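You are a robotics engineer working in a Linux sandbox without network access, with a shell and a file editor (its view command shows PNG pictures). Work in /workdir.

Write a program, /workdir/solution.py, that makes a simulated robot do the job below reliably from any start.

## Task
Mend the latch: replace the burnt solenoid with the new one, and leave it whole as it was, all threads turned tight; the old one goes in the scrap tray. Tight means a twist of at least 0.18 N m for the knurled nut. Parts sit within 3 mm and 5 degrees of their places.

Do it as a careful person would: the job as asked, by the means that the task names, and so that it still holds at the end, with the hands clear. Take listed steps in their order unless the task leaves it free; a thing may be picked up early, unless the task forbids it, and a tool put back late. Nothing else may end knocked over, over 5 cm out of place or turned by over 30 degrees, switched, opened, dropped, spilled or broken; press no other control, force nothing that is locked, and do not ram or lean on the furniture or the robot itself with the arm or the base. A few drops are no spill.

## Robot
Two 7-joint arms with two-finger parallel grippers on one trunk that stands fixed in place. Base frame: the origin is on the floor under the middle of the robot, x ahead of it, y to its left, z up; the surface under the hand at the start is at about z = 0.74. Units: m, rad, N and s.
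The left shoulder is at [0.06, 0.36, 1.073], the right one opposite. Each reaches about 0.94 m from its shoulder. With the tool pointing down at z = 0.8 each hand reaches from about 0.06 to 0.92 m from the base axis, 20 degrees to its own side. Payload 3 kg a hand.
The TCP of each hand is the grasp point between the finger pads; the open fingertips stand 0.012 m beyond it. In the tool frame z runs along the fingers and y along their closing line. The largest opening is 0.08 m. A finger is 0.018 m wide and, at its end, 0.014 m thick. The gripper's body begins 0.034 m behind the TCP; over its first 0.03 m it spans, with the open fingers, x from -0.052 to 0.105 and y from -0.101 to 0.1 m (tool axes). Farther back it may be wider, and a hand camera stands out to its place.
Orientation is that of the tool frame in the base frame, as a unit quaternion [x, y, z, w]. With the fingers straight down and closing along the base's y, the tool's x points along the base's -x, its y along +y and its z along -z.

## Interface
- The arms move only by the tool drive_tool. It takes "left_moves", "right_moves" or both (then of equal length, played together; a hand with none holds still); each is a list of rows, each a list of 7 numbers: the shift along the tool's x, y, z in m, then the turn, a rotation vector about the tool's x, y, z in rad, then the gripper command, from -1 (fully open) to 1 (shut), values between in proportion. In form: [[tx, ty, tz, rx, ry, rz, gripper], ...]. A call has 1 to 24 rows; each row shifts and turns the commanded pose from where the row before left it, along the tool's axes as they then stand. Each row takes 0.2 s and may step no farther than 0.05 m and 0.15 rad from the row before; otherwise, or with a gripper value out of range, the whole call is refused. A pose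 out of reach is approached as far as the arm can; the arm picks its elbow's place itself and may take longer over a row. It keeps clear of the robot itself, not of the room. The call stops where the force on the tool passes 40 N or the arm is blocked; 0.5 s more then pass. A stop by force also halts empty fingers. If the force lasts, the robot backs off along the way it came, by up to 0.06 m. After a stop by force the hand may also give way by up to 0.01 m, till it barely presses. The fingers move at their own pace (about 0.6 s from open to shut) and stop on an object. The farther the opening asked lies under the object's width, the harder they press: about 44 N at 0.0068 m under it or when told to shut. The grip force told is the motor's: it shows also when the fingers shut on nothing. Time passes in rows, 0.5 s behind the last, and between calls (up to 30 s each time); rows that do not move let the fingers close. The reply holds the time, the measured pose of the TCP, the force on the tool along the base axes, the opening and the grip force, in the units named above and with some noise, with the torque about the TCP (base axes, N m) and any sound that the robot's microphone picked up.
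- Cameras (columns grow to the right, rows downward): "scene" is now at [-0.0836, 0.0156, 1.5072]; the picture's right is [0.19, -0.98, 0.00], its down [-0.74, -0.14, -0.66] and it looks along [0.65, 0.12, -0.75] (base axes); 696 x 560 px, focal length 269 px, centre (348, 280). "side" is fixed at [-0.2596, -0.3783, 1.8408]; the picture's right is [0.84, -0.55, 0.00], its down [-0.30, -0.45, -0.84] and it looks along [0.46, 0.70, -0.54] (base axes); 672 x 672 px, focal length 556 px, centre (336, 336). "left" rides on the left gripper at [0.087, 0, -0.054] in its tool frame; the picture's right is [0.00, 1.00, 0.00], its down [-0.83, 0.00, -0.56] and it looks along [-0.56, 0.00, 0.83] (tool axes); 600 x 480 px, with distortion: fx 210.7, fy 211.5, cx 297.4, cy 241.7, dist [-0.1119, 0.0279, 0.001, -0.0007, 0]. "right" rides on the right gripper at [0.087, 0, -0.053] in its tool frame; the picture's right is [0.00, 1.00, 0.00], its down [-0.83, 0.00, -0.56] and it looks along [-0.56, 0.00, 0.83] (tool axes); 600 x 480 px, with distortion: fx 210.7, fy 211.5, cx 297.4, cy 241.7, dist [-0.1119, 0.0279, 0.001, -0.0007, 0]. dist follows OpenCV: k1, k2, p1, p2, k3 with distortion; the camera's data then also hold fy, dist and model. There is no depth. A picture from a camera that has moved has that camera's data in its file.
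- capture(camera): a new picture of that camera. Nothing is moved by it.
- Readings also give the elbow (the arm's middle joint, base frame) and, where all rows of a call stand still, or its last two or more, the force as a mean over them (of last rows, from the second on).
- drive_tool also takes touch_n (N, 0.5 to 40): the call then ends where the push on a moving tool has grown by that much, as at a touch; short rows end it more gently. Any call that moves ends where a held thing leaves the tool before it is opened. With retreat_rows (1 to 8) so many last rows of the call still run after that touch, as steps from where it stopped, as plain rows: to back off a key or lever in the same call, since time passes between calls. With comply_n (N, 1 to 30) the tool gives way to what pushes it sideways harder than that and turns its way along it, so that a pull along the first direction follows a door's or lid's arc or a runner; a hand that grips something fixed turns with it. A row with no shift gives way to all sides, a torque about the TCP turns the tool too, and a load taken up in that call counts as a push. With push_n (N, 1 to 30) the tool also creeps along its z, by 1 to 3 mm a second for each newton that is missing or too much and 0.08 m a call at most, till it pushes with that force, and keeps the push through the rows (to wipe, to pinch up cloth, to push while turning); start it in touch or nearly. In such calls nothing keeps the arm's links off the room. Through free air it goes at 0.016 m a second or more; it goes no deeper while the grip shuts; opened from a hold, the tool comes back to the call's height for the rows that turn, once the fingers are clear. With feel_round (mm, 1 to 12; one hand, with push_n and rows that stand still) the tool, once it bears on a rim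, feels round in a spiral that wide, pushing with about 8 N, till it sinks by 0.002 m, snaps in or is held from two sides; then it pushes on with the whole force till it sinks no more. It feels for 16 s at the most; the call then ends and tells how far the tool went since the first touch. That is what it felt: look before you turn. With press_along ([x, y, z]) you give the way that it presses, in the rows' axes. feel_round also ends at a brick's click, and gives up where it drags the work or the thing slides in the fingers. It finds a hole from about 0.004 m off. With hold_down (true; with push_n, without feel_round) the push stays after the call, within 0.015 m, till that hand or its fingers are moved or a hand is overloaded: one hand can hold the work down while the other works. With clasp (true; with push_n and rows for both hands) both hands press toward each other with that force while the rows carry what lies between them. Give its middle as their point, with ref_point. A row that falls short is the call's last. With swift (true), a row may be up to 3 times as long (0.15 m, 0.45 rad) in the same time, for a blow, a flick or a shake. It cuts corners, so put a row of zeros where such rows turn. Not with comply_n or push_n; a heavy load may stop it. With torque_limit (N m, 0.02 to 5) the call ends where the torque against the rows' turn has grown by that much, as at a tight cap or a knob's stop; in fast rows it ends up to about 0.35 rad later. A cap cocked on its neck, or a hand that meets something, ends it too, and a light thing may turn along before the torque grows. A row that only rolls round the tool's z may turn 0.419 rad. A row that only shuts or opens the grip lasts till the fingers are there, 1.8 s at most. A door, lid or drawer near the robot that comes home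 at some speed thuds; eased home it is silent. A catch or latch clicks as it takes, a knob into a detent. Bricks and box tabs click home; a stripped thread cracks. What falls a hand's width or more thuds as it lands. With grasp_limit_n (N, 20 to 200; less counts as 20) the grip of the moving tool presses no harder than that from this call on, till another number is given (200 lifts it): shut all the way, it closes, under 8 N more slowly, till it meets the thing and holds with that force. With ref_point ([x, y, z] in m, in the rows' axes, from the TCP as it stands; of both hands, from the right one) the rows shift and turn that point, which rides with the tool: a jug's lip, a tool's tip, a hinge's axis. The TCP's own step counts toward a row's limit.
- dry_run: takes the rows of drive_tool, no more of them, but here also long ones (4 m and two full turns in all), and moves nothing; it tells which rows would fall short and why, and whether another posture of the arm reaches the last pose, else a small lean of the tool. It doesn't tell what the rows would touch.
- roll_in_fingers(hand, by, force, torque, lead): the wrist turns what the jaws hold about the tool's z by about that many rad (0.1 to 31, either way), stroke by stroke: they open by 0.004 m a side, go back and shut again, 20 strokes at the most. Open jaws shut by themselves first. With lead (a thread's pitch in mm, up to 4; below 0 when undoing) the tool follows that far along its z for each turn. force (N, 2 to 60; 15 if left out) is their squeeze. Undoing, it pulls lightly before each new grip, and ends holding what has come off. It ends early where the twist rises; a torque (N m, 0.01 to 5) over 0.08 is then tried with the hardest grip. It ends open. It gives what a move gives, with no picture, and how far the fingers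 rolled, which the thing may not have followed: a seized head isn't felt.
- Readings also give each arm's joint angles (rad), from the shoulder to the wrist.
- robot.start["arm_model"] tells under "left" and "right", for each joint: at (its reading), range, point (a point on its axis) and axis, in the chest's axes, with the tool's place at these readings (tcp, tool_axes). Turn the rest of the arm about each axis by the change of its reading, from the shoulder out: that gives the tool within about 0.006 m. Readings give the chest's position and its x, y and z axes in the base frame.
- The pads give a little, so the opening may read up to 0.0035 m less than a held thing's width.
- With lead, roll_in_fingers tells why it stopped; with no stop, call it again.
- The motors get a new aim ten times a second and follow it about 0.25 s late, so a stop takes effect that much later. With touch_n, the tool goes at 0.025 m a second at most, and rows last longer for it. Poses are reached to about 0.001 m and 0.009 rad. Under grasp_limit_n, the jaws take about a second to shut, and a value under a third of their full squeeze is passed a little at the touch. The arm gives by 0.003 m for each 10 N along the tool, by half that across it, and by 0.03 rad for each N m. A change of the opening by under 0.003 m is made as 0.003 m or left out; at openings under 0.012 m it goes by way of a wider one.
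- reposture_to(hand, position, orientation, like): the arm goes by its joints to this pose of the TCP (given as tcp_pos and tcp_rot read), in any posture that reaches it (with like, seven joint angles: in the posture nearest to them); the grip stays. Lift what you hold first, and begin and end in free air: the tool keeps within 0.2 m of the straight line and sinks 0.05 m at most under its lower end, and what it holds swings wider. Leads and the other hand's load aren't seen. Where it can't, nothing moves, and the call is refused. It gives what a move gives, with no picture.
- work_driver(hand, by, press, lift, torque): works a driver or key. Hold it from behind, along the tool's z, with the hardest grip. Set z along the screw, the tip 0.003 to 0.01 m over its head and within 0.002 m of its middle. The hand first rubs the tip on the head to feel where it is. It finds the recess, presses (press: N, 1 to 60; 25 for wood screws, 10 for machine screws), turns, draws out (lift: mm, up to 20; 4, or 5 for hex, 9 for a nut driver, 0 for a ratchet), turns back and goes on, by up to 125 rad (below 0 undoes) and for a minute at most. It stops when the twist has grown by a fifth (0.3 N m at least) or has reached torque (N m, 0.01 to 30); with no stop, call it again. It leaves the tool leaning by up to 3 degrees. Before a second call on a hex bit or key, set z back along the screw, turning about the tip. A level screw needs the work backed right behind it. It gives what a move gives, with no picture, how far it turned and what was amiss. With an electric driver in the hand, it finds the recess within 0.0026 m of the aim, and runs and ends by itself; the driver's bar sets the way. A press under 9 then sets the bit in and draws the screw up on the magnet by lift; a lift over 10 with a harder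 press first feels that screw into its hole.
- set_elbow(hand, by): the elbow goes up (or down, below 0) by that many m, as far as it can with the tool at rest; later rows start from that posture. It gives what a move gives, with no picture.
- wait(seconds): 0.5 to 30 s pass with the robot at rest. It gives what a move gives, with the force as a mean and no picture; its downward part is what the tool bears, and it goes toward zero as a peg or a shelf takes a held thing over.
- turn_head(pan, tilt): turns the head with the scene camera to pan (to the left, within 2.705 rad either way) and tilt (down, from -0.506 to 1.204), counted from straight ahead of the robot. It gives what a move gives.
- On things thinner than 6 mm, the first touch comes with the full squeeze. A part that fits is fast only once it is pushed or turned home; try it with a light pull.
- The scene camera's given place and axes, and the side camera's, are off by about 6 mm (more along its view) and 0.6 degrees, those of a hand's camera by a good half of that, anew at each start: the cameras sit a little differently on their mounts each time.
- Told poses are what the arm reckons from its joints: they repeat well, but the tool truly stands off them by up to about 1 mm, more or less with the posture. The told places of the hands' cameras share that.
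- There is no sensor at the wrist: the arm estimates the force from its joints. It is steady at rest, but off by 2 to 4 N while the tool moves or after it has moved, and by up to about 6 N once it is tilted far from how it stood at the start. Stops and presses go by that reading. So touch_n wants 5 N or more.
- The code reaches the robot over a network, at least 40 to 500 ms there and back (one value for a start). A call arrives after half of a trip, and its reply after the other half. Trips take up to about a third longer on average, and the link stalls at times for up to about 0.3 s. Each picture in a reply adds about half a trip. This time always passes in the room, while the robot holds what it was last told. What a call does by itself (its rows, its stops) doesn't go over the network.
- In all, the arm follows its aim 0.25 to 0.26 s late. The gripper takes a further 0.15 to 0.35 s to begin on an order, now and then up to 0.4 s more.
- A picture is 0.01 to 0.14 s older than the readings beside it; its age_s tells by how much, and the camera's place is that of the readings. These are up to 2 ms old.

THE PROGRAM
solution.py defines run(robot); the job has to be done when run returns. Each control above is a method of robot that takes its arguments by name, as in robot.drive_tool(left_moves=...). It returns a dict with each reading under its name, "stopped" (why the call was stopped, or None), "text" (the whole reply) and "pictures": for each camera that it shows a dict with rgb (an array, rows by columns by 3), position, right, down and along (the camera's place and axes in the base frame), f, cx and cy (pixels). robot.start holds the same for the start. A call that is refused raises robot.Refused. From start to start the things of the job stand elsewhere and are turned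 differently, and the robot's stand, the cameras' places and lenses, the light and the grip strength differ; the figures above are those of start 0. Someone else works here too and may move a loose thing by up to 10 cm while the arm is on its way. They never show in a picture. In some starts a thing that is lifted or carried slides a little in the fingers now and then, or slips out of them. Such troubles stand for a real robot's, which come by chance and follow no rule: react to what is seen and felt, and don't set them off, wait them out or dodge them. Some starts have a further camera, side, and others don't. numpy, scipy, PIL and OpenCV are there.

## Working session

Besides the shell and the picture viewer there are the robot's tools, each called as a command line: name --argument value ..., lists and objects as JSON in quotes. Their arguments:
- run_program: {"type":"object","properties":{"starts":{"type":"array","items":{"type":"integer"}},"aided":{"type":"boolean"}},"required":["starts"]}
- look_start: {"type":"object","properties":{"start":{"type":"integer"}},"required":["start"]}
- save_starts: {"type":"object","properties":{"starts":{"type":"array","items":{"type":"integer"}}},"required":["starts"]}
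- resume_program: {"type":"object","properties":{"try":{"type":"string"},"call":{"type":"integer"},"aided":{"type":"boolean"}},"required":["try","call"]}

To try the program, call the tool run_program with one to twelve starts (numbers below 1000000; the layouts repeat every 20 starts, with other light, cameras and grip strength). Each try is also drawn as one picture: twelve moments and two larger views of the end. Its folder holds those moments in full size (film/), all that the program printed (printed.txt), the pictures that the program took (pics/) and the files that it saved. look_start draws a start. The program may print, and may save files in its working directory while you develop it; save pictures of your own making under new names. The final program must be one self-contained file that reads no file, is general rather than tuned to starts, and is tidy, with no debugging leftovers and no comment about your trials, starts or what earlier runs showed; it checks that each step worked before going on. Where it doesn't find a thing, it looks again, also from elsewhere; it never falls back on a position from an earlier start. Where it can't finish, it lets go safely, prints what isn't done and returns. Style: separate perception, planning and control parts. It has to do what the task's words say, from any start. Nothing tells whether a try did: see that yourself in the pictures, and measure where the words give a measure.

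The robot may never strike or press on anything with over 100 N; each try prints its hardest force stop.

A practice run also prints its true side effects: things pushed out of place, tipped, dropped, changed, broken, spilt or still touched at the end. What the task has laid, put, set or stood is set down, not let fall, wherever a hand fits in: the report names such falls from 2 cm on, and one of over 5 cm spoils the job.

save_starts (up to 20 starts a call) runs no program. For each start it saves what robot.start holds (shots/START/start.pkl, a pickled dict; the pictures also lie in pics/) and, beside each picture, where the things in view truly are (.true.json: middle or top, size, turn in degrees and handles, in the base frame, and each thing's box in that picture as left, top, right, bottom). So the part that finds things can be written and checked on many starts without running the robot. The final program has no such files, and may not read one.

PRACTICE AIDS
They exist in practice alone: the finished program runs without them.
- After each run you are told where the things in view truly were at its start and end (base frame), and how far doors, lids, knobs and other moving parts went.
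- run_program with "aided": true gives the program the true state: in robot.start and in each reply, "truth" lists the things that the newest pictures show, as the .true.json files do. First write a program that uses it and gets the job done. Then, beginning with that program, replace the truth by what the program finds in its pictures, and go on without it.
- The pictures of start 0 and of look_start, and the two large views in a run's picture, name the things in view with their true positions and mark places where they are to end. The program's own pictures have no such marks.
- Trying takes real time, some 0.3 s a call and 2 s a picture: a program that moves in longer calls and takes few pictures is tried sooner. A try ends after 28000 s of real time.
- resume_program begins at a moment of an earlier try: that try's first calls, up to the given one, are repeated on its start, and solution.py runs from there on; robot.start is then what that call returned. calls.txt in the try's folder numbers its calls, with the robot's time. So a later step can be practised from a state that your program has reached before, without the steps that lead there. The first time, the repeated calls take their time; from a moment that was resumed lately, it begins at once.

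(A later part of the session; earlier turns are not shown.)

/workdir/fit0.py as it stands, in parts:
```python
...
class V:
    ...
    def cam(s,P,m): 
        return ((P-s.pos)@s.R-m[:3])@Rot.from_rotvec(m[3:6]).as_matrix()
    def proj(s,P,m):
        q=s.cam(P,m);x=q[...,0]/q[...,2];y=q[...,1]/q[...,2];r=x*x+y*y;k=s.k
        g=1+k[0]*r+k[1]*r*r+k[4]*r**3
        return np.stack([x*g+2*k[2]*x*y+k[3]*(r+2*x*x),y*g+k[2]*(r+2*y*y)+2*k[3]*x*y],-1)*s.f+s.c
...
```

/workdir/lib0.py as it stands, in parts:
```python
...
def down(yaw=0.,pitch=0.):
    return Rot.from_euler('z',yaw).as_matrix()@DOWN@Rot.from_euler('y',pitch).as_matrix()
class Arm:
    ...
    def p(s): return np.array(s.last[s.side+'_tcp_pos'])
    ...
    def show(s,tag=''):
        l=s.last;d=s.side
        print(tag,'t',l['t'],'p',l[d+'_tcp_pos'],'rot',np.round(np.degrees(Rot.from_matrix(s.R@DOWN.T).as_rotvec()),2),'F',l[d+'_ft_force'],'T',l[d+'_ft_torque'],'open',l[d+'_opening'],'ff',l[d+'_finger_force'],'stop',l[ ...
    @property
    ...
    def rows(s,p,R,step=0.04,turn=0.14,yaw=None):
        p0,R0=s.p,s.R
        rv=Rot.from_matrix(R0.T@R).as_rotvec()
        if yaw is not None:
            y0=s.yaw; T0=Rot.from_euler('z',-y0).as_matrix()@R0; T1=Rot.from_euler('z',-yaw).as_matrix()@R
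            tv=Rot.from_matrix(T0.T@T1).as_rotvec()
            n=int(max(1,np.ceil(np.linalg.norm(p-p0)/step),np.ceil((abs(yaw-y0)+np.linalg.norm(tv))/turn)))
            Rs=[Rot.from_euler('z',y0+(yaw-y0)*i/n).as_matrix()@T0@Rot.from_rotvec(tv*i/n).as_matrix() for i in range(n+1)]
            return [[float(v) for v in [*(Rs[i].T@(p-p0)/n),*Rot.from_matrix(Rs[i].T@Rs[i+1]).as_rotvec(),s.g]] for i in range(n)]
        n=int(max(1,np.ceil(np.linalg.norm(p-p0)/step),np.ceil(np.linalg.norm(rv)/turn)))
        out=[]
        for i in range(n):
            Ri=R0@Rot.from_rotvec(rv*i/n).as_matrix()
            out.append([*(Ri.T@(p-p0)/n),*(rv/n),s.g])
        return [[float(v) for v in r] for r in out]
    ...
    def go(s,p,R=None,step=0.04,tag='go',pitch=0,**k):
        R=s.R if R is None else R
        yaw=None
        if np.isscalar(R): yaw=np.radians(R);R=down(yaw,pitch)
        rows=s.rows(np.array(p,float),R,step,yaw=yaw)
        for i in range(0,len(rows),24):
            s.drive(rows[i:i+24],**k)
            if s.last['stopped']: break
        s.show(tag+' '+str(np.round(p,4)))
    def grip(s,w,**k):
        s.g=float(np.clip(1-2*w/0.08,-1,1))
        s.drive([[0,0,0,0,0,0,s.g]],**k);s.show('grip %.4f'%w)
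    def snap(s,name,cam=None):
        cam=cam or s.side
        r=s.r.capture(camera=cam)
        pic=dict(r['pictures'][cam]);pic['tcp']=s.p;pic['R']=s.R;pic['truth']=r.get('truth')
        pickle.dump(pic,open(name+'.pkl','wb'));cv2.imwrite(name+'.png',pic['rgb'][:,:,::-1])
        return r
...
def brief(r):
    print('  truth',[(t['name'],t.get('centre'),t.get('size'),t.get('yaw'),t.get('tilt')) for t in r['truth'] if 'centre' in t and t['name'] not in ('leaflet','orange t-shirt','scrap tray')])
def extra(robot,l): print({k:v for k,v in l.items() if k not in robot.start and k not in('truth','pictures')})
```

View /workdir/tmp/a.png

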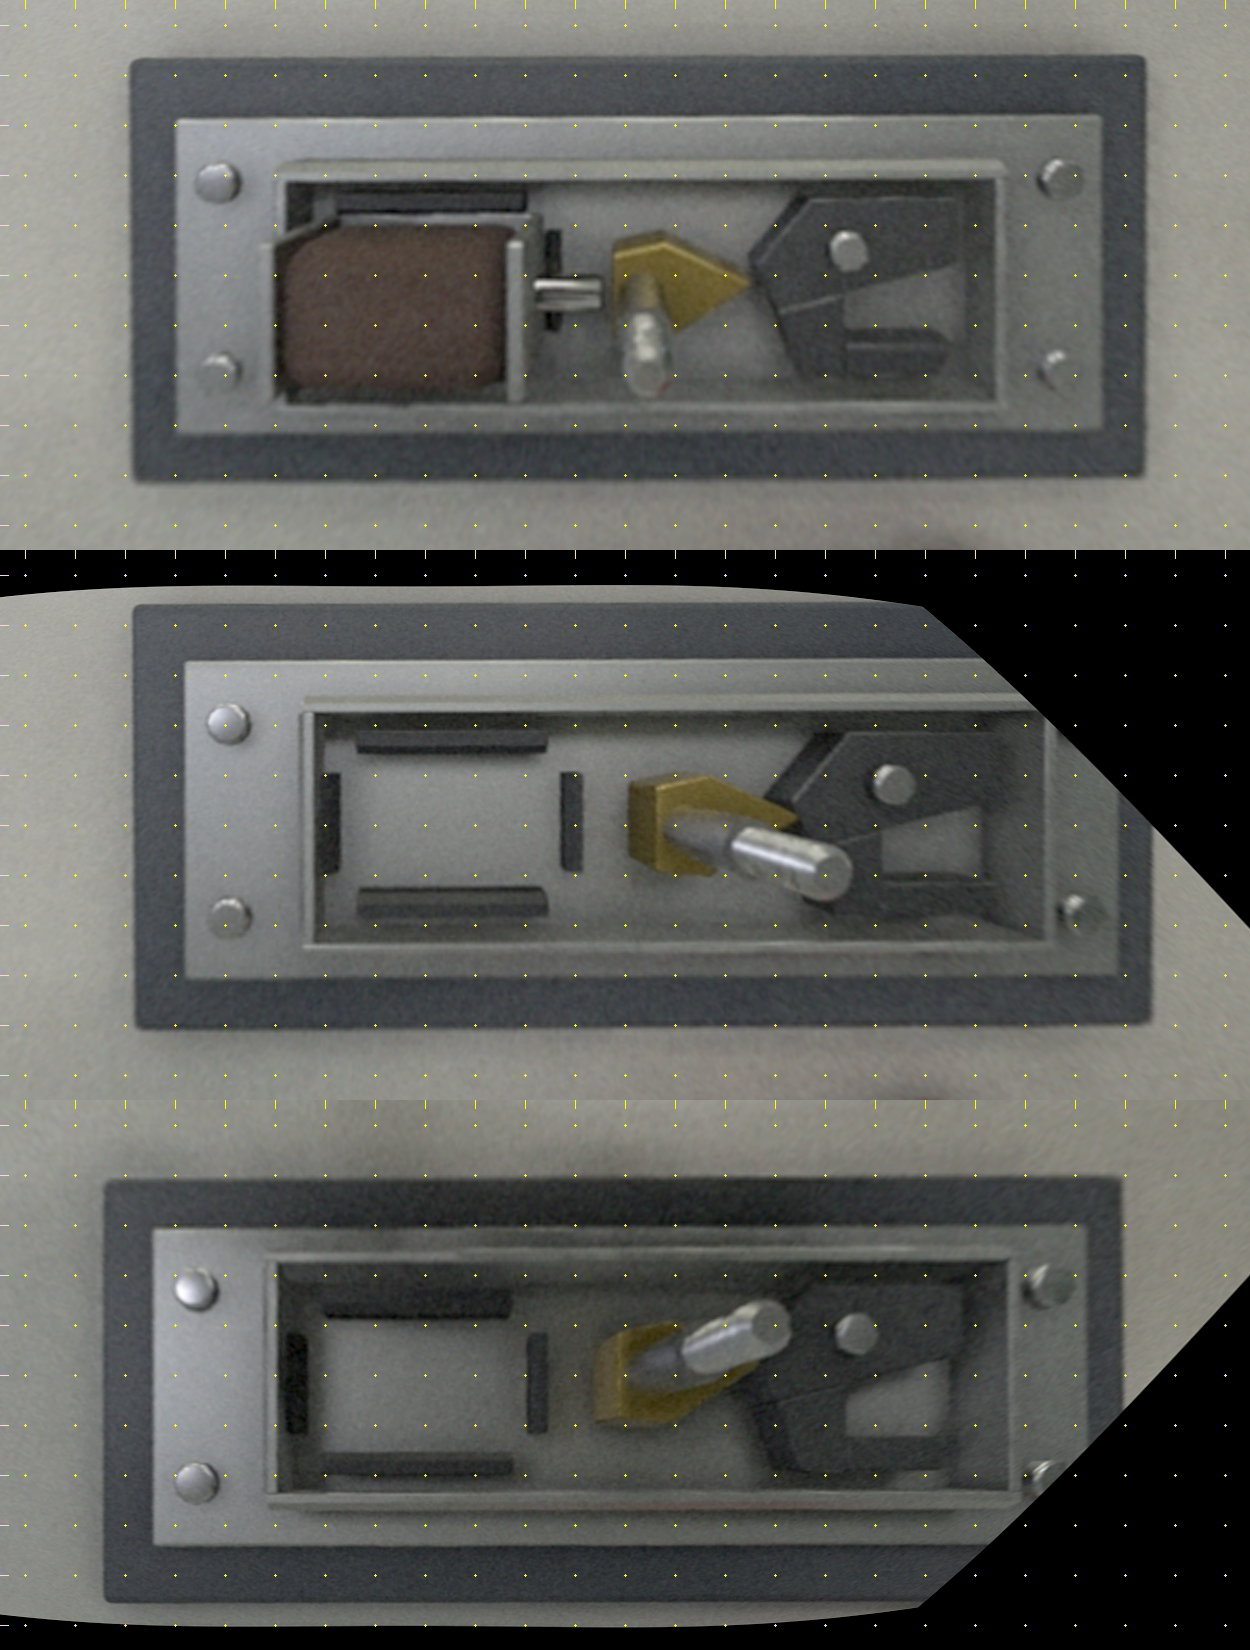

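```bash
cd /workdir; cat > ba0.py <<'E'
from fit0 import *
import sys
def box(hx,hy,z0,z1,cx=0,cy=0,r=0):
    if r==0: return np.array([[cx+a*hx,cy+b*hy,z] for a in(-1,1) for b in(-1,1) for z in(z0,z1)])
    k=r*0.586;out=[]
    for a in(-1,1):
        for b in(-1,1):
            for z,c in((z0,-1),(z1,1)):
                out+=[[cx+a*hx,cy+b*(hy-k),z-c*k],[cx+a*(hx-k),cy+b*hy,z-c*k],[cx+a*(hx-k),cy+b*(hy-k),z]]
    return np.array(out)
def hull(v,P,m):
    q=v.cam(P,m);xy=(q[:,:2]/np.maximum(q[:,2:],1e-3)).astype(np.float32)
    return cv2.convexHull(xy,returnPoints=False)[:,0]
def grip_mask(v):
    M=np.zeros(v.gray.shape,np.uint8);M[300:]=1;return M
def match(v,P,m,cue,L,step=0.003,occ=None):
    h=hull(v,P,m);I=[];J=[];T=[]
    for i,j in zip(h,np.roll(h,-1)):
        l=np.linalg.norm(P[i]-P[j]);n=int((l-0.003)/step)
        if n<1: continue
        t=(np.arange(n)+.5)/n*(l-0.003)/l+0.0015/l
        I+=[i]*n;J+=[j]*n;T+=list(t)
    I,J,T=np.array(I,int),np.array(J,int),np.array(T)[:,None]
    X=P[I]*(1-T)+P[J]*T;q=v.cam(X,m);uv=v.proj(X,m);d=v.proj(X+(P[J]-P[I])*1e-3,m)-uv;d/=np.linalg.norm(d,axis=1)[:,None]
    n=np.c_[d[:,1],-d[:,0]]
    ok=(q[:,2]>0.01)&(np.hypot(q[:,0],q[:,1])<1.7*q[:,2])&(uv[:,0]>10)&(uv[:,0]<590)&(uv[:,1]>10)&(uv[:,1]<298)
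    if occ is not None:
        for O in occ:
            qq=v.cam(O,m);hh=cv2.convexHull((qq[:,:2]/np.maximum(qq[:,2:],1e-3)*211).astype(np.float32))
            ok&=np.array([cv2.pointPolygonTest(hh,(float(a[0]/a[2]*211),float(a[1]/a[2]*211)),True)<-5 for a in q])
    I,J,T,uv,n,d=[a[ok] for a in(I,J,T,uv,n,d)]
    s=np.arange(-L-2,L+2.01,0.25)
    prof=0
    for o in(-1.5,-.5,.5,1.5):
        g=uv[:,None]+s[None,:,None]*n[:,None]+o*d[:,None]
        prof=prof+ndi.map_coordinates(cue,[g[...,1],g[...,0]],order=1,mode='nearest')/4
    G=-ndi.gaussian_filter1d(prof,3,axis=1,order=1,mode='nearest')*4
    k=np.argmax(G[:,8:-8],1)+8;r=np.arange(len(k));a,b,c=G[r,k-1],G[r,k],G[r,k+1]
    off=s[k]+0.25*np.clip(0.5*(a-c)/np.minimum(a-2*b+c,-1e-9),-1,1)
    ok=(b>2)&(b>=a)&(b>=c)
    return [a[ok] for a in(I,J,T,uv+off[:,None]*n,n)]
def green(v):
    r=v.rgb.astype(np.float32);return r[...,1]-(r[...,0]+r[...,2])/2
if __name__=='__main__':
    op=[f'runs/008_start3/e{i}.pkl' for i in range(1,10)]+[f'runs/006_start3/in{i}.pkl' for i in range(1,7)]
    views=[V(p) for p in op]
    names=['x','y','z','yaw','mx','my','mz','px','py']
    x0=np.r_[0.398,0.051,0,0,0.04,0.1,0.750,0.03,0.09,np.zeros(6),np.zeros(3*len(views))]
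    def bodies(x):
        R=Rot.from_euler('z',x[3]).as_matrix()
        return [b@R.T+x[:3] for b in [box(x[4],x[5],0.74,x[6],r=0.0012),box(x[7],x[8],x[6],0.753)]]
    x=x0.copy()
    for L in(10,6,3,2,2):
        B=bodies(x);M=[]
        for i,v in enumerate(views):
            sh=x[15+3*i:18+3*i]
            M.append([match(v,B[0]+sh,x[9:15],-v.gray,L),match(v,B[1]+sh,x[9:15],v.gray,L)])
        def res(x,split=False):
            B=bodies(x);o=[]
            for i,v in enumerate(views):
                for b,(I,J,T,uv,n) in zip(B,M[i]):
                    o.append(((v.proj(b[I]*(1-T)+b[J]*T+x[15+3*i:18+3*i],x[9:15])-uv)*n).sum(1))
            if split: return o
            return np.concatenate(o+[x[15:]/0.0005*0.3])
        x=least_squares(res,x,loss='soft_l1',f_scale=0.4,x_scale=1e-3).x
        print(L,np.round(x[:9],5),np.round(x[9:12]*1000,2),np.round(np.degrees(x[12:15]),3),np.median(abs(res(x))))
    o=res(x,True)
    for i,v in enumerate(views): print(v.name,np.round(x[15+3*i:18+3*i]*1000,2),[(len(a),round(float(np.median(a)),2),round(float(np.median(abs(a))),2)) for a in o[2*i:2*i+2]])
    np.save('tmp/x3.npy',x)
E
time python3 ba0.py
```

```text
10 [0.39892 0.04647 0.0374  0.0031  0.0366  0.08786 0.75021 0.0262  0.07731] [ -3.55  15.81 -11.57] [-0.289  0.354  0.115] 0.2385838450907927
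6 [0.39918 0.04553 0.05606 0.00439 0.03598 0.08604 0.75013 0.02565 0.0756 ] [ -3.38  26.03 -24.79] [-0.323  0.251  0.001] 0.18277404319588014
3 [0.39923 0.04601 0.05706 0.00337 0.03655 0.08751 0.75016 0.0261  0.07693] [ -3.48  27.19 -27.08] [-0.329  0.249  0.065] 0.18081577541009458
2 [0.39908 0.04702 0.04153 0.00182 0.03753 0.08996 0.75017 0.02684 0.07915] [ -3.48  19.01 -17.  ] [-0.353  0.217  0.151] 0.2028671292609801
2 [0.39902 0.04752 0.03501 0.00096 0.03802 0.09116 0.75017 0.0272  0.08024] [ -3.43  15.59 -13.  ] [-0.386  0.18   0.189] 0.2054592533515005
runs/008_start3/e1.pkl [-0.52 -0.01 -0.2 ] [(96, 0.09, 0.13), (92, -0.13, 0.16)]
runs/008_start3/e2.pkl [ 0.21 -3.98  0.22] [(87, 0.05, 0.17), (68, -0.08, 0.16)]
runs/008_start3/e3.pkl [ 0.37 -0.05 -0.66] [(162, 0.28, 0.31), (131, -0.02, 0.22)]
runs/008_start3/e4.pkl [ -7.94   2.05 -10.79] [(64, -0.4, 0.41), (97, 0.57, 0.57)]
runs/008_start3/e5.pkl [-1.64  0.93  1.66] [(152, 0.04, 0.1), (134, -0.17, 0.21)]
runs/008_start3/e6.pkl [1.55 0.62 1.72] [(152, 0.03, 0.18), (134, -0.07, 0.11)]
runs/008_start3/e7.pkl [ 2.7  -1.34 -2.65] [(83, -0.21, 0.21), (73, 0.37, 0.37)]
runs/008_start3/e8.pkl [-3.98 -0.16 -0.13] [(162, 0.02, 0.18), (112, 0.27, 0.41)]
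runs/008_start3/e9.pkl [ 0.26  0.39 -0.12] [(103, 0.01, 0.11), (88, -0.02, 0.12)]
runs/006_start3/in1.pkl [0.32 3.02 0.82] [(162, -0.2, 0.28), (134, -0.06, 0.18)]
runs/006_start3/in2.pkl [ 0.31 -0.15  0.27] [(157, -0.18, 0.24), (134, -0.01, 0.13)]
runs/006_start3/in3.pkl [-3.64  0.01  0.32] [(136, -0.0, 0.16), (95, 0.34, 0.36)]
runs/006_start3/in4.pkl [ 0.22 -1.52  0.25] [(96, 0.06, 0.19), (77, -0.1, 0.22)]
runs/006_start3/in5.pkl [-0.12 -0.02 -0.04] [(96, 0.09, 0.16), (92, -0.16, 0.17)]
runs/006_start3/in6.pkl [ 0.37 -0.44 -0.7 ] [(159, 0.33, 0.38), (132, -0.11, 0.24)]
real	0m12.534s
user	0m18.768s
sys	0m0.144s
```

```bash
cd /workdir; python3 - <<'E'
s=open('ba0.py').read()
s=s.replace("""return np.concatenate(o+[x[15:]/0.0005*0.3])
        x=least_squares(res,x,loss='soft_l1',f_scale=0.4,x_scale=1e-3).x""","""r=np.concatenate(o);r=np.sign(r)*np.sqrt(2*0.16*(np.sqrt(1+r*r/0.16)-1))
            return np.concatenate([r,x[15:]/0.0004*1.0,x[2:3]*1e5])
        x=least_squares(res,x,x_scale=1e-3).x""")
open('ba0.py','w').write(s)
E
time python3 ba0.py
```

```text
10 [ 0.39875  0.05094 -0.      -0.00526  0.04171  0.09992  0.74973  0.02983
  0.08792] [-3.29 -1.71  5.91] [-0.273  0.036  0.492] 0.23605606181541516
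6 [ 3.9875e-01  5.0500e-02 -0.0000e+00  2.4000e-04  4.1390e-02  9.9010e-02
  7.4962e-01  2.9550e-02  8.6980e-02] [-3.25 -2.04  7.36] [-0.33   0.034  0.176] 0.18561182637028958
3 [ 3.9870e-01  5.0560e-02 -0.0000e+00  2.8000e-04  4.1400e-02  9.9130e-02
  7.4968e-01  2.9590e-02  8.7130e-02] [-3.28 -2.1   7.16] [-0.357  0.048  0.18 ] 0.18422547577858367
2 [ 3.9867e-01  5.0650e-02 -0.0000e+00  1.7000e-04  4.1450e-02  9.9300e-02
  7.4983e-01  2.9670e-02  8.7380e-02] [-3.27 -2.1   6.83] [-0.399  0.046  0.188] 0.17883389175458822
2 [ 3.9867e-01  5.0660e-02 -0.0000e+00  1.6000e-04  4.1450e-02  9.9320e-02
  7.4983e-01  2.9680e-02  8.7390e-02] [-3.26 -2.1   6.81] [-0.403  0.044  0.187] 0.17877084957675846
runs/008_start3/e1.pkl [-0.27 -0.   -0.1 ] [(104, 0.08, 0.16), (102, -0.11, 0.15)]
runs/008_start3/e2.pkl [ 0.26 -0.65  0.16] [(96, -0.03, 0.2), (76, -0.07, 0.2)]
runs/008_start3/e3.pkl [-0.25 -0.16 -0.33] [(179, 0.28, 0.31), (148, 0.1, 0.22)]
runs/008_start3/e4.pkl [-0.25 -0.25 -0.32] [(149, 0.03, 0.09), (135, -0.1, 0.19)]
runs/008_start3/e5.pkl [0.3  0.23 0.19] [(168, 0.05, 0.1), (150, -0.11, 0.14)]
runs/008_start3/e6.pkl [0.17 0.03 0.08] [(168, 0.07, 0.17), (150, -0.07, 0.12)]
runs/008_start3/e7.pkl [-0.06 -0.19 -0.09] [(144, -0.05, 0.13), (130, 0.06, 0.16)]
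runs/008_start3/e8.pkl [-0.24  0.03 -0.06] [(180, 0.01, 0.2), (104, 0.91, 0.91)]
runs/008_start3/e9.pkl [-0.21  0.46 -0.12] [(114, 0.01, 0.11), (98, 0.02, 0.11)]
runs/006_start3/in1.pkl [0.11 0.02 0.17] [(180, -0.19, 0.25), (150, -0.02, 0.16)]
runs/006_start3/in2.pkl [0.15 0.09 0.17] [(174, -0.25, 0.29), (150, 0.01, 0.11)]
runs/006_start3/in3.pkl [0.12 0.2  0.43] [(179, 0.01, 0.19), (107, 0.87, 0.9)]
runs/006_start3/in4.pkl [0.24 0.34 0.29] [(107, -0.02, 0.18), (87, -0.09, 0.22)]
runs/006_start3/in5.pkl [ 0.06 -0.   -0.01] [(104, 0.1, 0.17), (103, -0.12, 0.18)]
runs/006_start3/in6.pkl [-0.15 -0.15 -0.45] [(177, 0.28, 0.36), (148, 0.01, 0.23)]
real	0m8.689s
user	0m14.131s
sys	0m0.092s
```

```bash
cd /workdir; python3 - <<'E'
s=open('lib0.py').read()
s=s.replace("s.g=-1.\n","s.g=-1.;s.cp=s.p;s.cR=s.R\n",1)
s=s.replace("p0,R0=s.p,s.R","p0,R0=s.cp,s.cR")
s=s.replace("y0=s.yaw;","y0=np.arctan2(-R0[0,1],R0[1,1]);y0+=2*np.pi*np.round((s.yaw-y0)/2/np.pi);")
s=s.replace("""        s.show(tag+' '""","""        s.cp=np.array(p,float);s.cR=R
        if s.last['stopped'] and 'as much as was asked' in s.last['stopped']: s.cp[2]=s.p[2]
        elif s.last['stopped'] or np.linalg.norm(s.p-s.cp)>0.004: s.cp,s.cR=s.p,s.R
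        s.show(tag+' '""")
s=s.replace("R=s.R if R is None else R","R=s.cR if R is None else R")
s=s.replace("""'stop',l['stopped'],'pics',list(l.get('pictures',{})))""","""'err',np.round((s.p-s.cp)*1000,1),'stop',(l['stopped'] or '')[:90])""")
open('lib0.py','w').write(s)
E
cat > body.py <<'E'
def run(robot):
    R=Arm(robot,'right');L=Arm(robot,'left')
    c=np.array([0.3983,0.051,0])
    R.go(c+[0,0,0.82],90);R.go(c+[0,0,0.82],90);R.go(c+[0,0,0.82],90);R.go(c+[0,0,0.82],90)
    R.go(c+[0,0,0.777],90)
    R.grip(0,grasp_limit_n=30)
    R.go(c+[0,0,0.825],90,step=0.003)
    if R.last['stopped']: return
    R.go([0.62,-0.15,0.825],90)
    R.go([0.62,-0.15,0.775],90)
    R.go([0.62,-0.15,0.755],90,touch_n=6)
    R.grip(0.08);r=R.snap('cov4');brief(r)
    R.go([0.62,-0.15,0.83],90)
    R.go(c+[0.0,-0.038,0.82],90);R.grip(0.042)
    R.go(c+[0.0,-0.038,0.777],90)
    R.grip(0,grasp_limit_n=40)
    for dx,dy in [(0,0),(1,0),(2,0),(-1,0),(-2,0),(0,1),(0,2),(0,-1),(0,-2),(0,-3),(0,0)]:
        q=c+[dx/1000,-0.038+dy/1000,0]
        R.go([*R.cp[:2],0.787],90,tag='up');R.go(q+[0,0,0.787],90,tag='side')
        R.go(q+[0,0,0.772],90,touch_n=8,tag=f'TRY {dx} {dy}');brief(R.last)
    R.go(c+[0.0,-0.038,0.81],90,step=0.01)
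    R.go([0.522,0.1,0.81],113)
    R.go([0.522,0.1,0.775],113)
    R.go([0.522,0.1,0.76],113,touch_n=6)
    R.grip(0.04)
    R.go([0.522,0.1,0.83],90)
    a=np.radians(102);s=np.array([0.387,-0.186,0])+0.006*np.array([np.cos(a),np.sin(a),0])
    R.go(s+[0,0,0.82],-78);R.snap('n0')
    R.go(s+[0,0,0.82]+down(np.radians(-78))@[-0.07,0,0],-78);R.snap('n1')
    R.go(s+[0,0,0.79],-78);R.snap('n2')
    R.go(s+[0,0,0.764],-78);R.snap('n3')
    R.grip(0,grasp_limit_n=40);R.snap('n4')
    R.go(s+[0,0,0.80],-78,step=0.01);R.snap('n5')
    R.go(c+[0,-0.038,0.81],90);R.snap('n6')
    R.go(c+[0,-0.038,0.787],90);R.snap('n7')
    R.go(c+[0,-0.038,0.772],90,touch_n=8);r=R.snap('n8');brief(r)
    R.grip(0.04)
    R.go(c+[0,-0.038,0.82],90);r=R.snap('n9');brief(r)
    R.grip(0.08)
    R.go([0.62,-0.15,0.83],90);R.go([0.62,-0.15,0.764],90);R.grip(0,grasp_limit_n=30)
    R.go([0.62,-0.15,0.825],90,step=0.01);R.go(c+[0,0,0.825],90);r=R.snap('c0');brief(r)
    for dx,dy in [(0,0),(1,0),(2,0),(-1,0),(-2,0),(0,1),(0,2),(0,-1),(0,-2),(0,0)]:
        q=c+[dx/1000,dy/1000,0]
        R.go([*R.cp[:2],0.795],90,tag='up',step=0.005);R.go(q+[0,0,0.795],90,tag='side')
        R.go(q+[0,0,0.772],90,touch_n=8,tag=f'TRY {dx} {dy}');brief(R.last)
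    R.grip(0.08);R.go(c+[0,0,0.83],90);r=R.snap('c1');brief(r)
    R.grip(0.045);R.go([0.519,-0.06,0.83],90);R.go([0.519,-0.06,0.79],90);R.snap('k0');R.go([0.519,-0.06,0.7545],90);R.grip(0,grasp_limit_n=30);R.snap('k1')
    R.go([0.519,-0.06,0.82],90);R.go(c+[0,0,0.82],90);R.snap('k2')
    for dx,dy in [(4,0),(2,0),(1,0),(-1,0),(0,1),(0,-1),(0,0)]:
        q=c+[dx/1000,dy/1000,0]
        R.go([*R.cp[:2],0.815],90,tag='up',step=0.005);R.go(q+[0,0,0.815],90,tag='side')
        R.go(q+[0,0,0.797],90,touch_n=6,tag=f'TRY {dx} {dy}');brief(R.last)
    for i in range(3):
        R.last=robot.roll_in_fingers(hand='right',by=20,force=30,lead=1.0,torque=0.3)
        R.show('roll');extra(robot,R.last);print(R.last['text'][-400:]);brief(R.snap('k3%d'%i))
        if R.last['stopped']: break
E
cat lib0.py body.py > solution.py
```

```text
(no output)
```

resume_program --try "runs/005_start3" --call 35 --aided true

```text
start 3: the program ran to its end; ended at 434 s after 150 calls; force stops 16, the hardest at 64 N; side effects: none; picture: runs/009_start3/film.png
truly, at the start (base frame, m): solenoid middle [0.387, -0.186, 0.752], turned 102.0 degrees; latch cover middle [0.398, 0.051, 0.769], turned -90.0 degrees; knurled nut middle [0.398, 0.051, 0.793], turned -90.0 degrees; scrap tray top [0.522, 0.1, 0.744], turned 23.0 degrees; scrap tray middle [0.522, 0.1, 0.752], turned 23.0 degrees; leaflet middle [0.804, 0.018, 0.873], turned -95.0 degrees; orange t-shirt middle [0.397, -0.456, 0.763], its own corners (two of the hem, then the upper outer ends) [[0.308, -0.476, 0.742], [0.378, -0.535, 0.755], [0.452, -0.544, 0.751], [0.362, -0.355, 0.741]], the middle of its top edge [0.504, -0.489, 0.754], 24% lying open
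truly, at the end (base frame, m): solenoid middle [0.354, -0.142, 0.752], turned 103.0 degrees; latch cover middle [0.606, -0.151, 0.756], turned -90.0 degrees; knurled nut middle [0.396, 0.013, 0.766], turned 165.0 degrees; burnt solenoid middle [0.517, 0.103, 0.756], turned -67.0 degrees; scrap tray top [0.523, 0.101, 0.744], turned 23.0 degrees; scrap tray middle [0.523, 0.101, 0.752], turned 23.0 degrees; leaflet middle [0.804, 0.018, 0.873], turned -95.0 degrees
, -0.12] open 0.0248 ff 30.0 err [ 1.2 -0.1 -0.2] stop 
TRY 0 -1 [0.3983 0.05   0.797 ] t 408.8 p [0.3986, 0.0503, 0.8069] rot [ 0.25  0.   90.16] F [-0.9, 1.4, 0.0] T [0.1, 0.04, -0.11] open 0.0248 ff 29.5 err [0.3 0.3 0. ] stop stopped in row 1 (right hand): the force on the tool changed by as much as was asked; the 
  truth [('solenoid', [0.354, -0.142, 0.752], [0.052, 0.024, 0.024], 103.0, 0), ('latch cover', [0.606, -0.151, 0.756], [0.136, 0.052, 0.032], -90.0, 0), ('knurled nut', [0.398, 0.051, 0.801], [0.026, 0.026, 0.016], -177.0, 0), ('burnt solenoid', [0.517, 0.103, 0.756], [0.052, 0.024, 0.024], -67.0, 0)]
up [0.3983 0.05   0.815 ] t 409.8 p [0.3992, 0.0502, 0.8156] rot [ 0.13  0.   90.08] F [0.4, -0.3, -2.6] T [0.18, 0.09, -0.1] open 0.0248 ff 29.7 err [0.9 0.2 0.6] stop 
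side [0.3983 0.051  0.815 ] t 410.6 p [0.3988, 0.051, 0.8153] rot [ 0.13  0.   90.08] F [0.5, -0.3, -2.0] T [0.11, 0.09, -0.07] open 0.0248 ff 30.0 err [0.5 0.  0.3] stop 
TRY 0 0 [0.3983 0.051  0.797 ] t 411.8 p [0.3982, 0.0507, 0.8053] rot [ 0.13  0.   90.16] F [-2.3, 1.1, -4.8] T [0.16, 0.09, 0.08] open 0.0248 ff 29.8 err [-0.1 -0.3  0. ] stop stopped in row 1 (right hand): the force on the tool changed by as much as was asked; the 
  truth [('solenoid', [0.354, -0.142, 0.752], [0.052, 0.024, 0.024], 103.0, 0), ('latch cover', [0.606, -0.151, 0.756], [0.136, 0.052, 0.032], -90.0, 0), ('knurled nut', [0.398, 0.051, 0.799], [0.026, 0.026, 0.016], -177.0, 0), ('burnt solenoid', [0.517, 0.103, 0.756], [0.052, 0.024, 0.024], -67.0, 0)]
roll t 434.0 p [0.4003, 0.0506, 0.8094] rot [ 0.25 -0.76 89.84] F [-0.1, -0.6, -0.5] T [0.11, 0.1, 0.02] open 0.0 ff 29.3 err [ 2.  -0.4  4.1] stop the grip shut on nothing
{'stops so far': '16, the hardest at 64 N', 'fingers rolled': 3.142, 'strokes': 2}
.02]
right_opening: 0.0
right_finger_force: 29.3
right_joint angles: [0.775, 0.424, 0.094, 2.279, -0.087, 0.429, -0.627]
right_elbow: [0.2009, -0.2109, 1.327]
chest position: [-0.0001, -0.0001, 1.073]
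chest axes: [[1.0, 0.0, 0.0], [0.0, 1.0, 0.0], [0.0, 0.0, 1.0]]
head pan, tilt: [0.145, 0.878]
stops so far: 16, the hardest at 64 N
fingers rolled: 3.142
strokes: 2
stopped: the grip shut on nothing
  truth [('solenoid', [0.354, -0.142, 0.752], [0.052, 0.024, 0.024], 103.0, 0), ('latch cover', [0.606, -0.151, 0.756], [0.136, 0.052, 0.032], -90.0, 0), ('knurled nut', [0.396, 0.013, 0.766], [0.026, 0.026, 0.016], 165.0, 90), ('burnt solenoid', [0.517, 0.103, 0.756], [0.052, 0.024, 0.024], -67.0, 0)]
```

```bash
cd /workdir; f=runs/009_start3/printed.txt; head -5 $f | cut -c1-200; grep -E '^TRY' $f | sed -E 's/\[0[^]]*\] t / t /; s/rot \[[^]]*\]//; s/T \[[^]]*\]//; s/stopped in row 1 .right hand.://' | cut -c1-150; grep -E '^side' $f | sed -E 's/.*err//' | tr '\n' ' '; echo; grep -B100 -m1 '^roll' $f | tail -2| cut -c1-600; grep -A100 -m1 '^roll' $f | grep -vE '^(left|right|chest|head)' | cut -c1-400
```

```text
go [0.3983 0.051  0.82  ] t 253.3 p [0.399, 0.0511, 0.8201] rot [ 0.13  0.25 89.59] F [2.7, 0.6, -1.7] T [0.02, 0.28, 0.08] open 0.0797 ff 0.1 err [0.7 0.1 0.1] stop 
go [0.3983 0.051  0.82  ] t 254.1 p [0.3989, 0.0512, 0.8202] rot [ 0.13  0.38 89.92] F [2.3, 0.3, -1.6] T [0.07, 0.21, 0.03] open 0.0797 ff 0.1 err [0.6 0.2 0.2] stop 
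go [0.3983 0.051  0.82  ] t 254.9 p [0.3989, 0.0512, 0.8201] rot [ 0.13  0.38 89.92] F [2.7, 0.4, -1.4] T [0.06, 0.24, 0.02] open 0.0797 ff 0.1 err [0.6 0.2 0.1] stop 
go [0.3983 0.051  0.82  ] t 255.7 p [0.3989, 0.0512, 0.8202] rot [ 0.13  0.38 89.92] F [2.4, 0.5, -1.6] T [0.05, 0.21, 0.03] open 0.0797 ff 0.0 err [0.6 0.2 0.2] stop 
go [0.3983 0.051  0.777 ] t 256.9 p [0.3983, 0.0518, 0.7763] rot [ 0.13  0.38 89.92] F [0.2, -1.0, -0.1] T [0.09, 0.05, 0.03] open 0.0797 ff 0.1 err [ 0.   0.8 -0.7] stop 
TRY 0 0  t 278.4 p [0.3984, 0.0135, 0.7771]  F [0.7, 1.0, 0.3]  open 0.0236 ff 37.5 err [0.1 0.5 0. ] stop  the force on the tool changed by as much a
TRY 1 0  t 281.0 p [0.3994, 0.014, 0.7825]  F [-1.2, 0.8, -0.8]  open 0.0236 ff 37.8 err [0.1 1.  0. ] stop  the force on the tool changed by as much 
TRY 2 0  t 283.7 p [0.401, 0.0142, 0.7829]  F [0.6, -0.4, 1.0]  open 0.0236 ff 37.7 err [0.7 1.2 0. ] stop  the force on the tool changed by as much a
TRY -1 0  t 286.6 p [0.3976, 0.014, 0.7772]  F [0.6, -0.2, 0.5]  open 0.0236 ff 38.2 err [0.3 1.  0. ] stop  the force on the tool changed by as much 
TRY -2 0  t 289.5 p [0.3976, 0.014, 0.777]  F [3.0, 0.6, 0.3]  open 0.0236 ff 37.8 err [1.3 1.  0. ] stop  the force on the tool changed by as much as
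TRY 0 1  t 292.2 p [0.3985, 0.0143, 0.7804]  F [0.3, -0.4, -0.2]  open 0.0236 ff 38.5 err [0.2 0.3 0. ] stop  the force on the tool changed by as much
TRY 0 2  t 294.9 p [0.3988, 0.0156, 0.7821]  F [1.0, -1.8, 0.2]  open 0.0236 ff 37.8 err [0.5 0.6 0. ] stop  the force on the tool changed by as much 
TRY 0 -1  t 297.6 p [0.3984, 0.0127, 0.7815]  F [-1.8, -1.2, -0.2]  open 0.0236 ff 38.4 err [0.1 0.7 0. ] stop  the force on the tool changed by as mu
TRY 0 -2  t 300.3 p [0.3987, 0.0114, 0.782]  F [0.8, 0.9, -0.7]  open 0.0236 ff 37.8 err [0.4 0.4 0. ] stop  the force on the tool changed by as much 
TRY 0 -3  t 302.9 p [0.3988, 0.0106, 0.7819]  F [0.1, -0.5, -0.5]  open 0.0236 ff 37.7 err [0.5 0.6 0. ] stop  the force on the tool changed by as muc
TRY 0 0  t 305.8 p [0.3982, 0.0143, 0.7771]  F [1.3, 1.1, 0.7]  open 0.0236 ff 37.8 err [-0.1  1.3  0. ] stop  the force on the tool changed by as muc
TRY 0 0  t 351.7 p [0.4, 0.0512, 0.8062]  F [0.8, -3.3, 3.5]  open 0.0 ff 29.4 err [0. 0. 0.] stop  the force on the tool passed its limit at 45 N (th
TRY 1 0  t 354.4 p [0.401, 0.0511, 0.8061]  F [-0.2, 0.2, 1.0]  open 0.0 ff 29.6 err [0. 0. 0.] stop  the force on the tool passed its limit at 40 N (
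TRY 2 0  t 357.4 p [0.4025, 0.0511, 0.8062]  F [-0.2, 0.4, -0.1]  open 0.0 ff 29.2 err [2.2 0.1 0. ] stop  the force on the tool changed by as much as
TRY -1 0  t 360.4 p [0.4031, 0.051, 0.8063]  F [0.4, -1.3, 1.1]  open 0.0 ff 29.6 err [5.8 0.  0. ] stop  the force on the tool changed by as much as 
TRY -2 0  t 363.4 p [0.4038, 0.051, 0.8063]  F [1.1, -0.6, 0.2]  open 0.0 ff 29.3 err [7.5 0.  0. ] stop  the force on the tool changed by as much as 
TRY 0 1  t 366.4 p [0.4047, 0.0513, 0.8062]  F [1.2, 0.6, 0.1]  open 0.0 ff 30.0 err [ 6.4 -0.7  0. ] stop  the force on the tool changed by as much a
TRY 0 2  t 369.5 p [0.4043, 0.0511, 0.8061]  F [1.4, -0.4, -0.2]  open 0.0 ff 29.2 err [ 6.  -1.9  0. ] stop  the force on the tool changed by as much
TRY 0 -1  t 372.5 p [0.4055, 0.0513, 0.8062]  F [0.0, -0.2, 1.2]  open 0.0 ff 29.1 err [7.2 1.3 0. ] stop  the force on the tool changed by as much as
TRY 0 -2  t 375.6 p [0.4053, 0.0512, 0.8062]  F [0.0, 0.1, -0.2]  open 0.0 ff 29.2 err [7.  2.2 0. ] stop  the force on the tool changed by as much as
TRY 0 0  t 378.6 p [0.4062, 0.0515, 0.8064]  F [1.8, 0.1, -0.2]  open 0.0 ff 29.6 err [7.9 0.5 0. ] stop  the force on the tool changed by as much as 
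TRY 4 0  t 393.4 p [0.4032, 0.0507, 0.8079]  F [0.8, -0.6, -0.2]  open 0.0248 ff 29.8 err [ 0.9 -0.3  0. ] stop  the force on the tool changed by as m
TRY 2 0  t 396.4 p [0.4016, 0.0512, 0.8077]  F [1.5, 0.0, 0.6]  open 0.0248 ff 29.8 err [1.3 0.2 0. ] stop  the force on the tool changed by as much a
TRY 1 0  t 399.6 p [0.4001, 0.0508, 0.8077]  F [0.1, 0.0, 0.3]  open 0.0248 ff 29.4 err [ 0.8 -0.2  0. ] stop  the force on the tool changed by as muc
TRY -1 0  t 402.7 p [0.3982, 0.0506, 0.8049]  F [-0.7, 0.3, 1.2]  open 0.0248 ff 29.9 err [ 0.9 -0.4  0. ] stop  the force on the tool changed by as m
TRY 0 1  t 405.9 p [0.3994, 0.0516, 0.8078]  F [1.0, -0.5, 1.0]  open 0.0248 ff 29.1 err [ 1.1 -0.4  0. ] stop  the force on the tool changed by as mu
TRY 0 -1  t 408.8 p [0.3986, 0.0503, 0.8069]  F [-0.9, 1.4, 0.0]  open 0.0248 ff 29.5 err [0.3 0.3 0. ] stop  the force on the tool changed by as much
TRY 0 0  t 411.8 p [0.3982, 0.0507, 0.8053]  F [-2.3, 1.1, -4.8]  open 0.0248 ff 29.8 err [-0.1 -0.3  0. ] stop  the force on the tool changed by as m
 [-0.5  0.6  0.4] stop   [0.1 0.4 0.1] stop   [0.2 0.9 0.1] stop   [ 0.   0.3 -0.3] stop   [-0.4  0.5 -0.4] stop   [-0.5  1.  -0.6] stop   [-0.1  0.   0.2] stop   [ 0.   1.1 -0.6] stop   [ 0.1  0.8 -0.6] stop   [ 0.1  1.3 -0.1] stop   [-0.3  0.5 -0.3] stop   [0. 0. 0.] stop   [0. 0. 0.] stop stopped in row 1 (right hand): the force on the tool passed its limit at 64 N (the reading  [0. 0. 0.] stop stopped in row 1 (right hand): the force on the tool passed its limit at 44 N (the reading  [0. 0. 0.] stop stopped in row 1 (right hand): the force on the tool passed its limit at 55 N (the reading  [0. 0. 0.] stop stopped in row 1 (right hand): the force on the tool passed its limit at 52 N (the reading  [0. 0. 0.] stop stopped in row 1 (right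 hand): the force on the tool passed its limit at 55 N (the reading  [0. 0. 0.] stop stopped in row 1 (right hand): the force on the tool passed its limit at 45 N (the reading  [0. 0. 0.] stop stopped in row 1 (right hand): the force on the tool passed its limit at 53 N (the reading  [0. 0. 0.] stop stopped in row 1 (right hand): the force on the tool passed its limit at 49 N (the reading  [0. 0. 0.] stop stopped in row 1 (right hand): the force on the tool passed its limit at 54 N (the reading  [ 0.3 -0.2  0.4] stop   [ 0.9  0.4 -0.2] stop   [ 0.5  0.  -0.5] stop   [ 0.6 -0.1 -0.2] stop   [0.8 0.  0.1] stop   [ 1.2 -0.1 -0.2] stop   [0.5 0.  0.3] stop  
  truth [('solenoid', [0.354, -0.142, 0.752], [0.052, 0.024, 0.024], 103.0, 0), ('latch cover', [0.606, -0.151, 0.756], [0.136, 0.052, 0.032], -90.0, 0), ('knurled nut', [0.398, 0.051, 0.799], [0.026, 0.026, 0.016], -177.0, 0), ('burnt solenoid', [0.517, 0.103, 0.756], [0.052, 0.024, 0.024], -67.0, 0)]
roll t 434.0 p [0.4003, 0.0506, 0.8094] rot [ 0.25 -0.76 89.84] F [-0.1, -0.6, -0.5] T [0.11, 0.1, 0.02] open 0.0 ff 29.3 err [ 2.  -0.4  4.1] stop the grip shut on nothing
roll t 434.0 p [0.4003, 0.0506, 0.8094] rot [ 0.25 -0.76 89.84] F [-0.1, -0.6, -0.5] T [0.11, 0.1, 0.02] open 0.0 ff 29.3 err [ 2.  -0.4  4.1] stop the grip shut on nothing
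{'stops so far': '16, the hardest at 64 N', 'fingers rolled': 3.142, 'strokes': 2}
.02]
stops so far: 16, the hardest at 64 N
fingers rolled: 3.142
strokes: 2
stopped: the grip shut on nothing
  truth [('solenoid', [0.354, -0.142, 0.752], [0.052, 0.024, 0.024], 103.0, 0), ('latch cover', [0.606, -0.151, 0.756], [0.136, 0.052, 0.032], -90.0, 0), ('knurled nut', [0.396, 0.013, 0.766], [0.026, 0.026, 0.016], 165.0, 90), ('burnt solenoid', [0.517, 0.103, 0.756], [0.052, 0.024, 0.024], -67.0, 0)]
```

```bash
cd /workdir; f=runs/009_start3/printed.txt; grep -vE '^(up|side|TRY|  truth|left|right)' $f | sed -n '16,48p' | sed -E 's/T \[[^]]*\]//; s/stopped in row//' | cut -c1-200
```

```text
grip 0.0000 t 275.5 p [0.3981, 0.0138, 0.7771] rot [-0.13  0.13 89.51] F [1.0, -0.5, 0.3]  open 0.0236 ff 38.2 err [-0.2  0.8  0.1] stop 
go [0.3983 0.013  0.81  ] t 307.2 p [0.3982, 0.0138, 0.8097] rot [-0.25  0.25 89.51] F [-0.5, 0.1, -3.4]  open 0.0236 ff 38.0 err [-0.1  0.8 -0.3] stop 
go [0.522 0.1   0.81 ] t 308.6 p [0.5219, 0.1, 0.809] rot [  0.27   0.14 112.68] F [-0.2, -0.4, -2.0]  open 0.0236 ff 38.1 err [-0.1  0.  -1. ] stop 
go [0.522 0.1   0.775] t 309.3 p [0.5217, 0.1004, 0.7747] rot [  0.14  -0.14 112.59] F [0.0, 0.9, -1.1]  open 0.0232 ff 37.9 err [-0.3  0.4 -0.3] stop 
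go [0.522 0.1   0.76 ] t 310.5 p [0.5223, 0.0999, 0.768] rot [  0.27   0.14 112.59] F [-0.2, 0.7, -0.5]  open 0.0232 ff 37.8 err [ 0.3 -0.1  0. ] stop  1 (right hand): the force on the tool changed by
grip 0.0400 t 311.7 p [0.5222, 0.0999, 0.768] rot [  0.27   0.14 112.59] F [0.3, 1.2, -0.6]  open 0.0403 ff 0.0 err [ 0.2 -0.1  0. ] stop 
go [0.522 0.1   0.83 ] t 312.9 p [0.5222, 0.0999, 0.8299] rot [-0.13  0.13 89.68] F [1.0, -0.1, -1.8]  open 0.0403 ff 0.2 err [ 0.2 -0.1 -0.1] stop 
go [ 0.3858 -0.1801  0.82  ] t 317.6 p [0.3845, -0.179, 0.8206] rot [ -0.12   0.12 -78.8 ] F [1.2, 1.5, -0.4]  open 0.0403 ff 0.0 err [-1.3  1.1  0.6] stop 
go [ 0.4003 -0.2486  0.82  ] t 318.7 p [0.3989, -0.2476, 0.821] rot [ -0.25   0.25 -78.39] F [-0.2, 1.4, -0.5]  open 0.0403 ff 0.0 err [-1.4  1.   1. ] stop 
go [ 0.3858 -0.1801  0.79  ] t 319.8 p [0.3842, -0.1797, 0.7906] rot [ -0.5    0.12 -78.55] F [-1.0, -1.9, -1.9]  open 0.0403 ff 0.1 err [-1.6  0.4  0.6] stop 
go [ 0.3858 -0.1801  0.764 ] t 320.6 p [0.3844, -0.1788, 0.7644] rot [ -0.37   0.25 -78.55] F [0.4, 0.0, -0.2]  open 0.0403 ff 0.1 err [-1.4  1.3  0.4] stop 
grip 0.0000 t 322.1 p [0.3843, -0.179, 0.7643] rot [ -0.37   0.12 -78.55] F [0.1, -0.1, -0.3]  open 0.0 ff 26.4 err [-1.5  1.1  0.3] stop 
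go [ 0.3858 -0.1801  0.8   ] t 323.6 p [0.3846, -0.1794, 0.8005] rot [ -0.37   0.12 -78.55] F [-0.1, 1.9, -1.3]  open 0.0 ff 26.1 err [-1.2  0.7  0.5] stop 
go [0.3983 0.013  0.81  ] t 328.5 p [0.3982, 0.0141, 0.8101] rot [-0.25  0.38 89.84] F [0.8, 0.4, -0.5]  open 0.0 ff 26.1 err [-0.1  1.1  0.1] stop 
go [0.3983 0.013  0.787 ] t 329.4 p [0.3982, 0.0141, 0.7878] rot [-0.13  0.25 89.68] F [0.3, -0.4, 0.2]  open 0.0 ff 26.2 err [-0.1  1.1  0.8] stop 
go [0.3983 0.013  0.772 ] t 330.6 p [0.3982, 0.0139, 0.7724] rot [-0.13  0.25 89.68] F [0.8, 0.4, 1.0]  open 0.0 ff 26.3 err [-0.1  0.9  0.4] stop 
grip 0.0400 t 336.3 p [0.3979, 0.0139, 0.7725] rot [-0.13  0.25 89.68] F [0.4, 0.9, 0.4]  open 0.0105 ff 0.0 err [-0.4  0.9  0.5] stop 
go [0.3983 0.013  0.82  ] t 337.2 p [0.3979, 0.0139, 0.7724] rot [-0.25  0.25 89.68] F [4.1, 1.8, -2.1]  open 0.0102 ff 0.0 err [0. 0. 0.] stop  2 (right hand): the force on the tool passed its limit 
grip 0.0800 t 343.4 p [0.3979, 0.0139, 0.7724] rot [-0.25  0.25 89.68] F [3.6, 1.6, -1.6]  open 0.0105 ff 0.1 err [0. 0. 0.] stop 
go [ 0.62 -0.15  0.83] t 344.3 p [0.398, 0.0136, 0.7726] rot [ 0.25  0.51 90.49] F [-0.5, 1.4, 0.1]  open 0.0102 ff 0.0 err [0. 0. 0.] stop  2 (right hand): the force on the tool passed its limit at 5
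go [ 0.62  -0.15   0.764] t 345.2 p [0.3983, 0.0131, 0.7727] rot [ 0.89  0.77 91.46] F [-3.1, 3.4, -0.2]  open 0.0099 ff 0.1 err [0. 0. 0.] stop  2 (right hand): the force on the tool passed its limit
grip 0.0000 t 346.0 p [0.4002, 0.0121, 0.7724] rot [ 0.89  0.77 91.46] F [0.5, -0.2, -0.3]  open 0.0 ff 29.3 err [ 1.9 -1.  -0.3] stop 
go [ 0.62  -0.15   0.825] t 347.3 p [0.4043, 0.0077, 0.7735] rot [ 2.31  0.9  92.83] F [-3.7, -0.4, 0.0]  open 0.0 ff 29.6 err [0. 0. 0.] stop  4 (right hand): the force on the tool passed its limit a
go [0.3983 0.051  0.825 ] t 348.3 p [0.3984, 0.0517, 0.8252] rot [-0.51 -0.25 89.84] F [1.0, -0.5, -1.1]  open 0.0 ff 29.7 err [0.1 0.7 0.2] stop 
grip 0.0800 t 380.2 p [0.4061, 0.0515, 0.8063] rot [-0.25 -0.89 90.16] F [1.4, -0.1, -0.7]  open 0.08 ff 0.1 err [ 7.8  0.5 -0.1] stop 
go [0.3983 0.051  0.83  ] t 381.1 p [0.405, 0.0513, 0.8295] rot [-0.25 -0.89 90.16] F [0.6, -0.2, -1.6]  open 0.08 ff 0.0 err [0. 0. 0.] stop 
grip 0.0450 t 383.0 p [0.405, 0.0513, 0.8295] rot [-0.25 -0.89 90.16] F [0.7, -0.5, -1.8]  open 0.045 ff 0.1 err [0. 0. 0.] stop 
go [ 0.519 -0.06   0.83 ] t 384.3 p [0.519, -0.0605, 0.8301] rot [ 0.13 -0.51 90.32] F [-1.0, 0.6, -0.9]  open 0.045 ff 0.1 err [ 0.  -0.5  0.1] stop 
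go [ 0.519 -0.06   0.79 ] t 385.1 p [0.5194, -0.0594, 0.7903] rot [ 0.25  0.   90.16] F [2.3, 0.1, -0.5]  open 0.045 ff 0.2 err [0.4 0.6 0.3] stop 
go [ 0.519  -0.06    0.7545] t 386.0 p [0.5193, -0.0597, 0.7546] rot [ 0.13  0.   90.16] F [0.5, -0.9, 0.2]  open 0.045 ff 0.1 err [0.3 0.3 0.1] stop 
grip 0.0000 t 387.5 p [0.519, -0.0599, 0.7542] rot [ 0.13  0.   90.16] F [0.5, -1.5, -0.2]  open 0.0248 ff 29.5 err [ 0.   0.1 -0.3] stop 
go [ 0.519 -0.06   0.82 ] t 388.8 p [0.5188, -0.0595, 0.8203] rot [ 0.25 -0.13 90.16] F [1.2, 0.4, -0.6]  open 0.0248 ff 29.7 err [-0.2  0.5  0.3] stop 
go [0.3983 0.051  0.82  ] t 390.3 p [0.3983, 0.0513, 0.8203] rot [ 0.13  0.   90.16] F [-0.4, -0.3, 0.7]  open 0.0248 ff 29.8 err [0.  0.3 0.3] stop 
```

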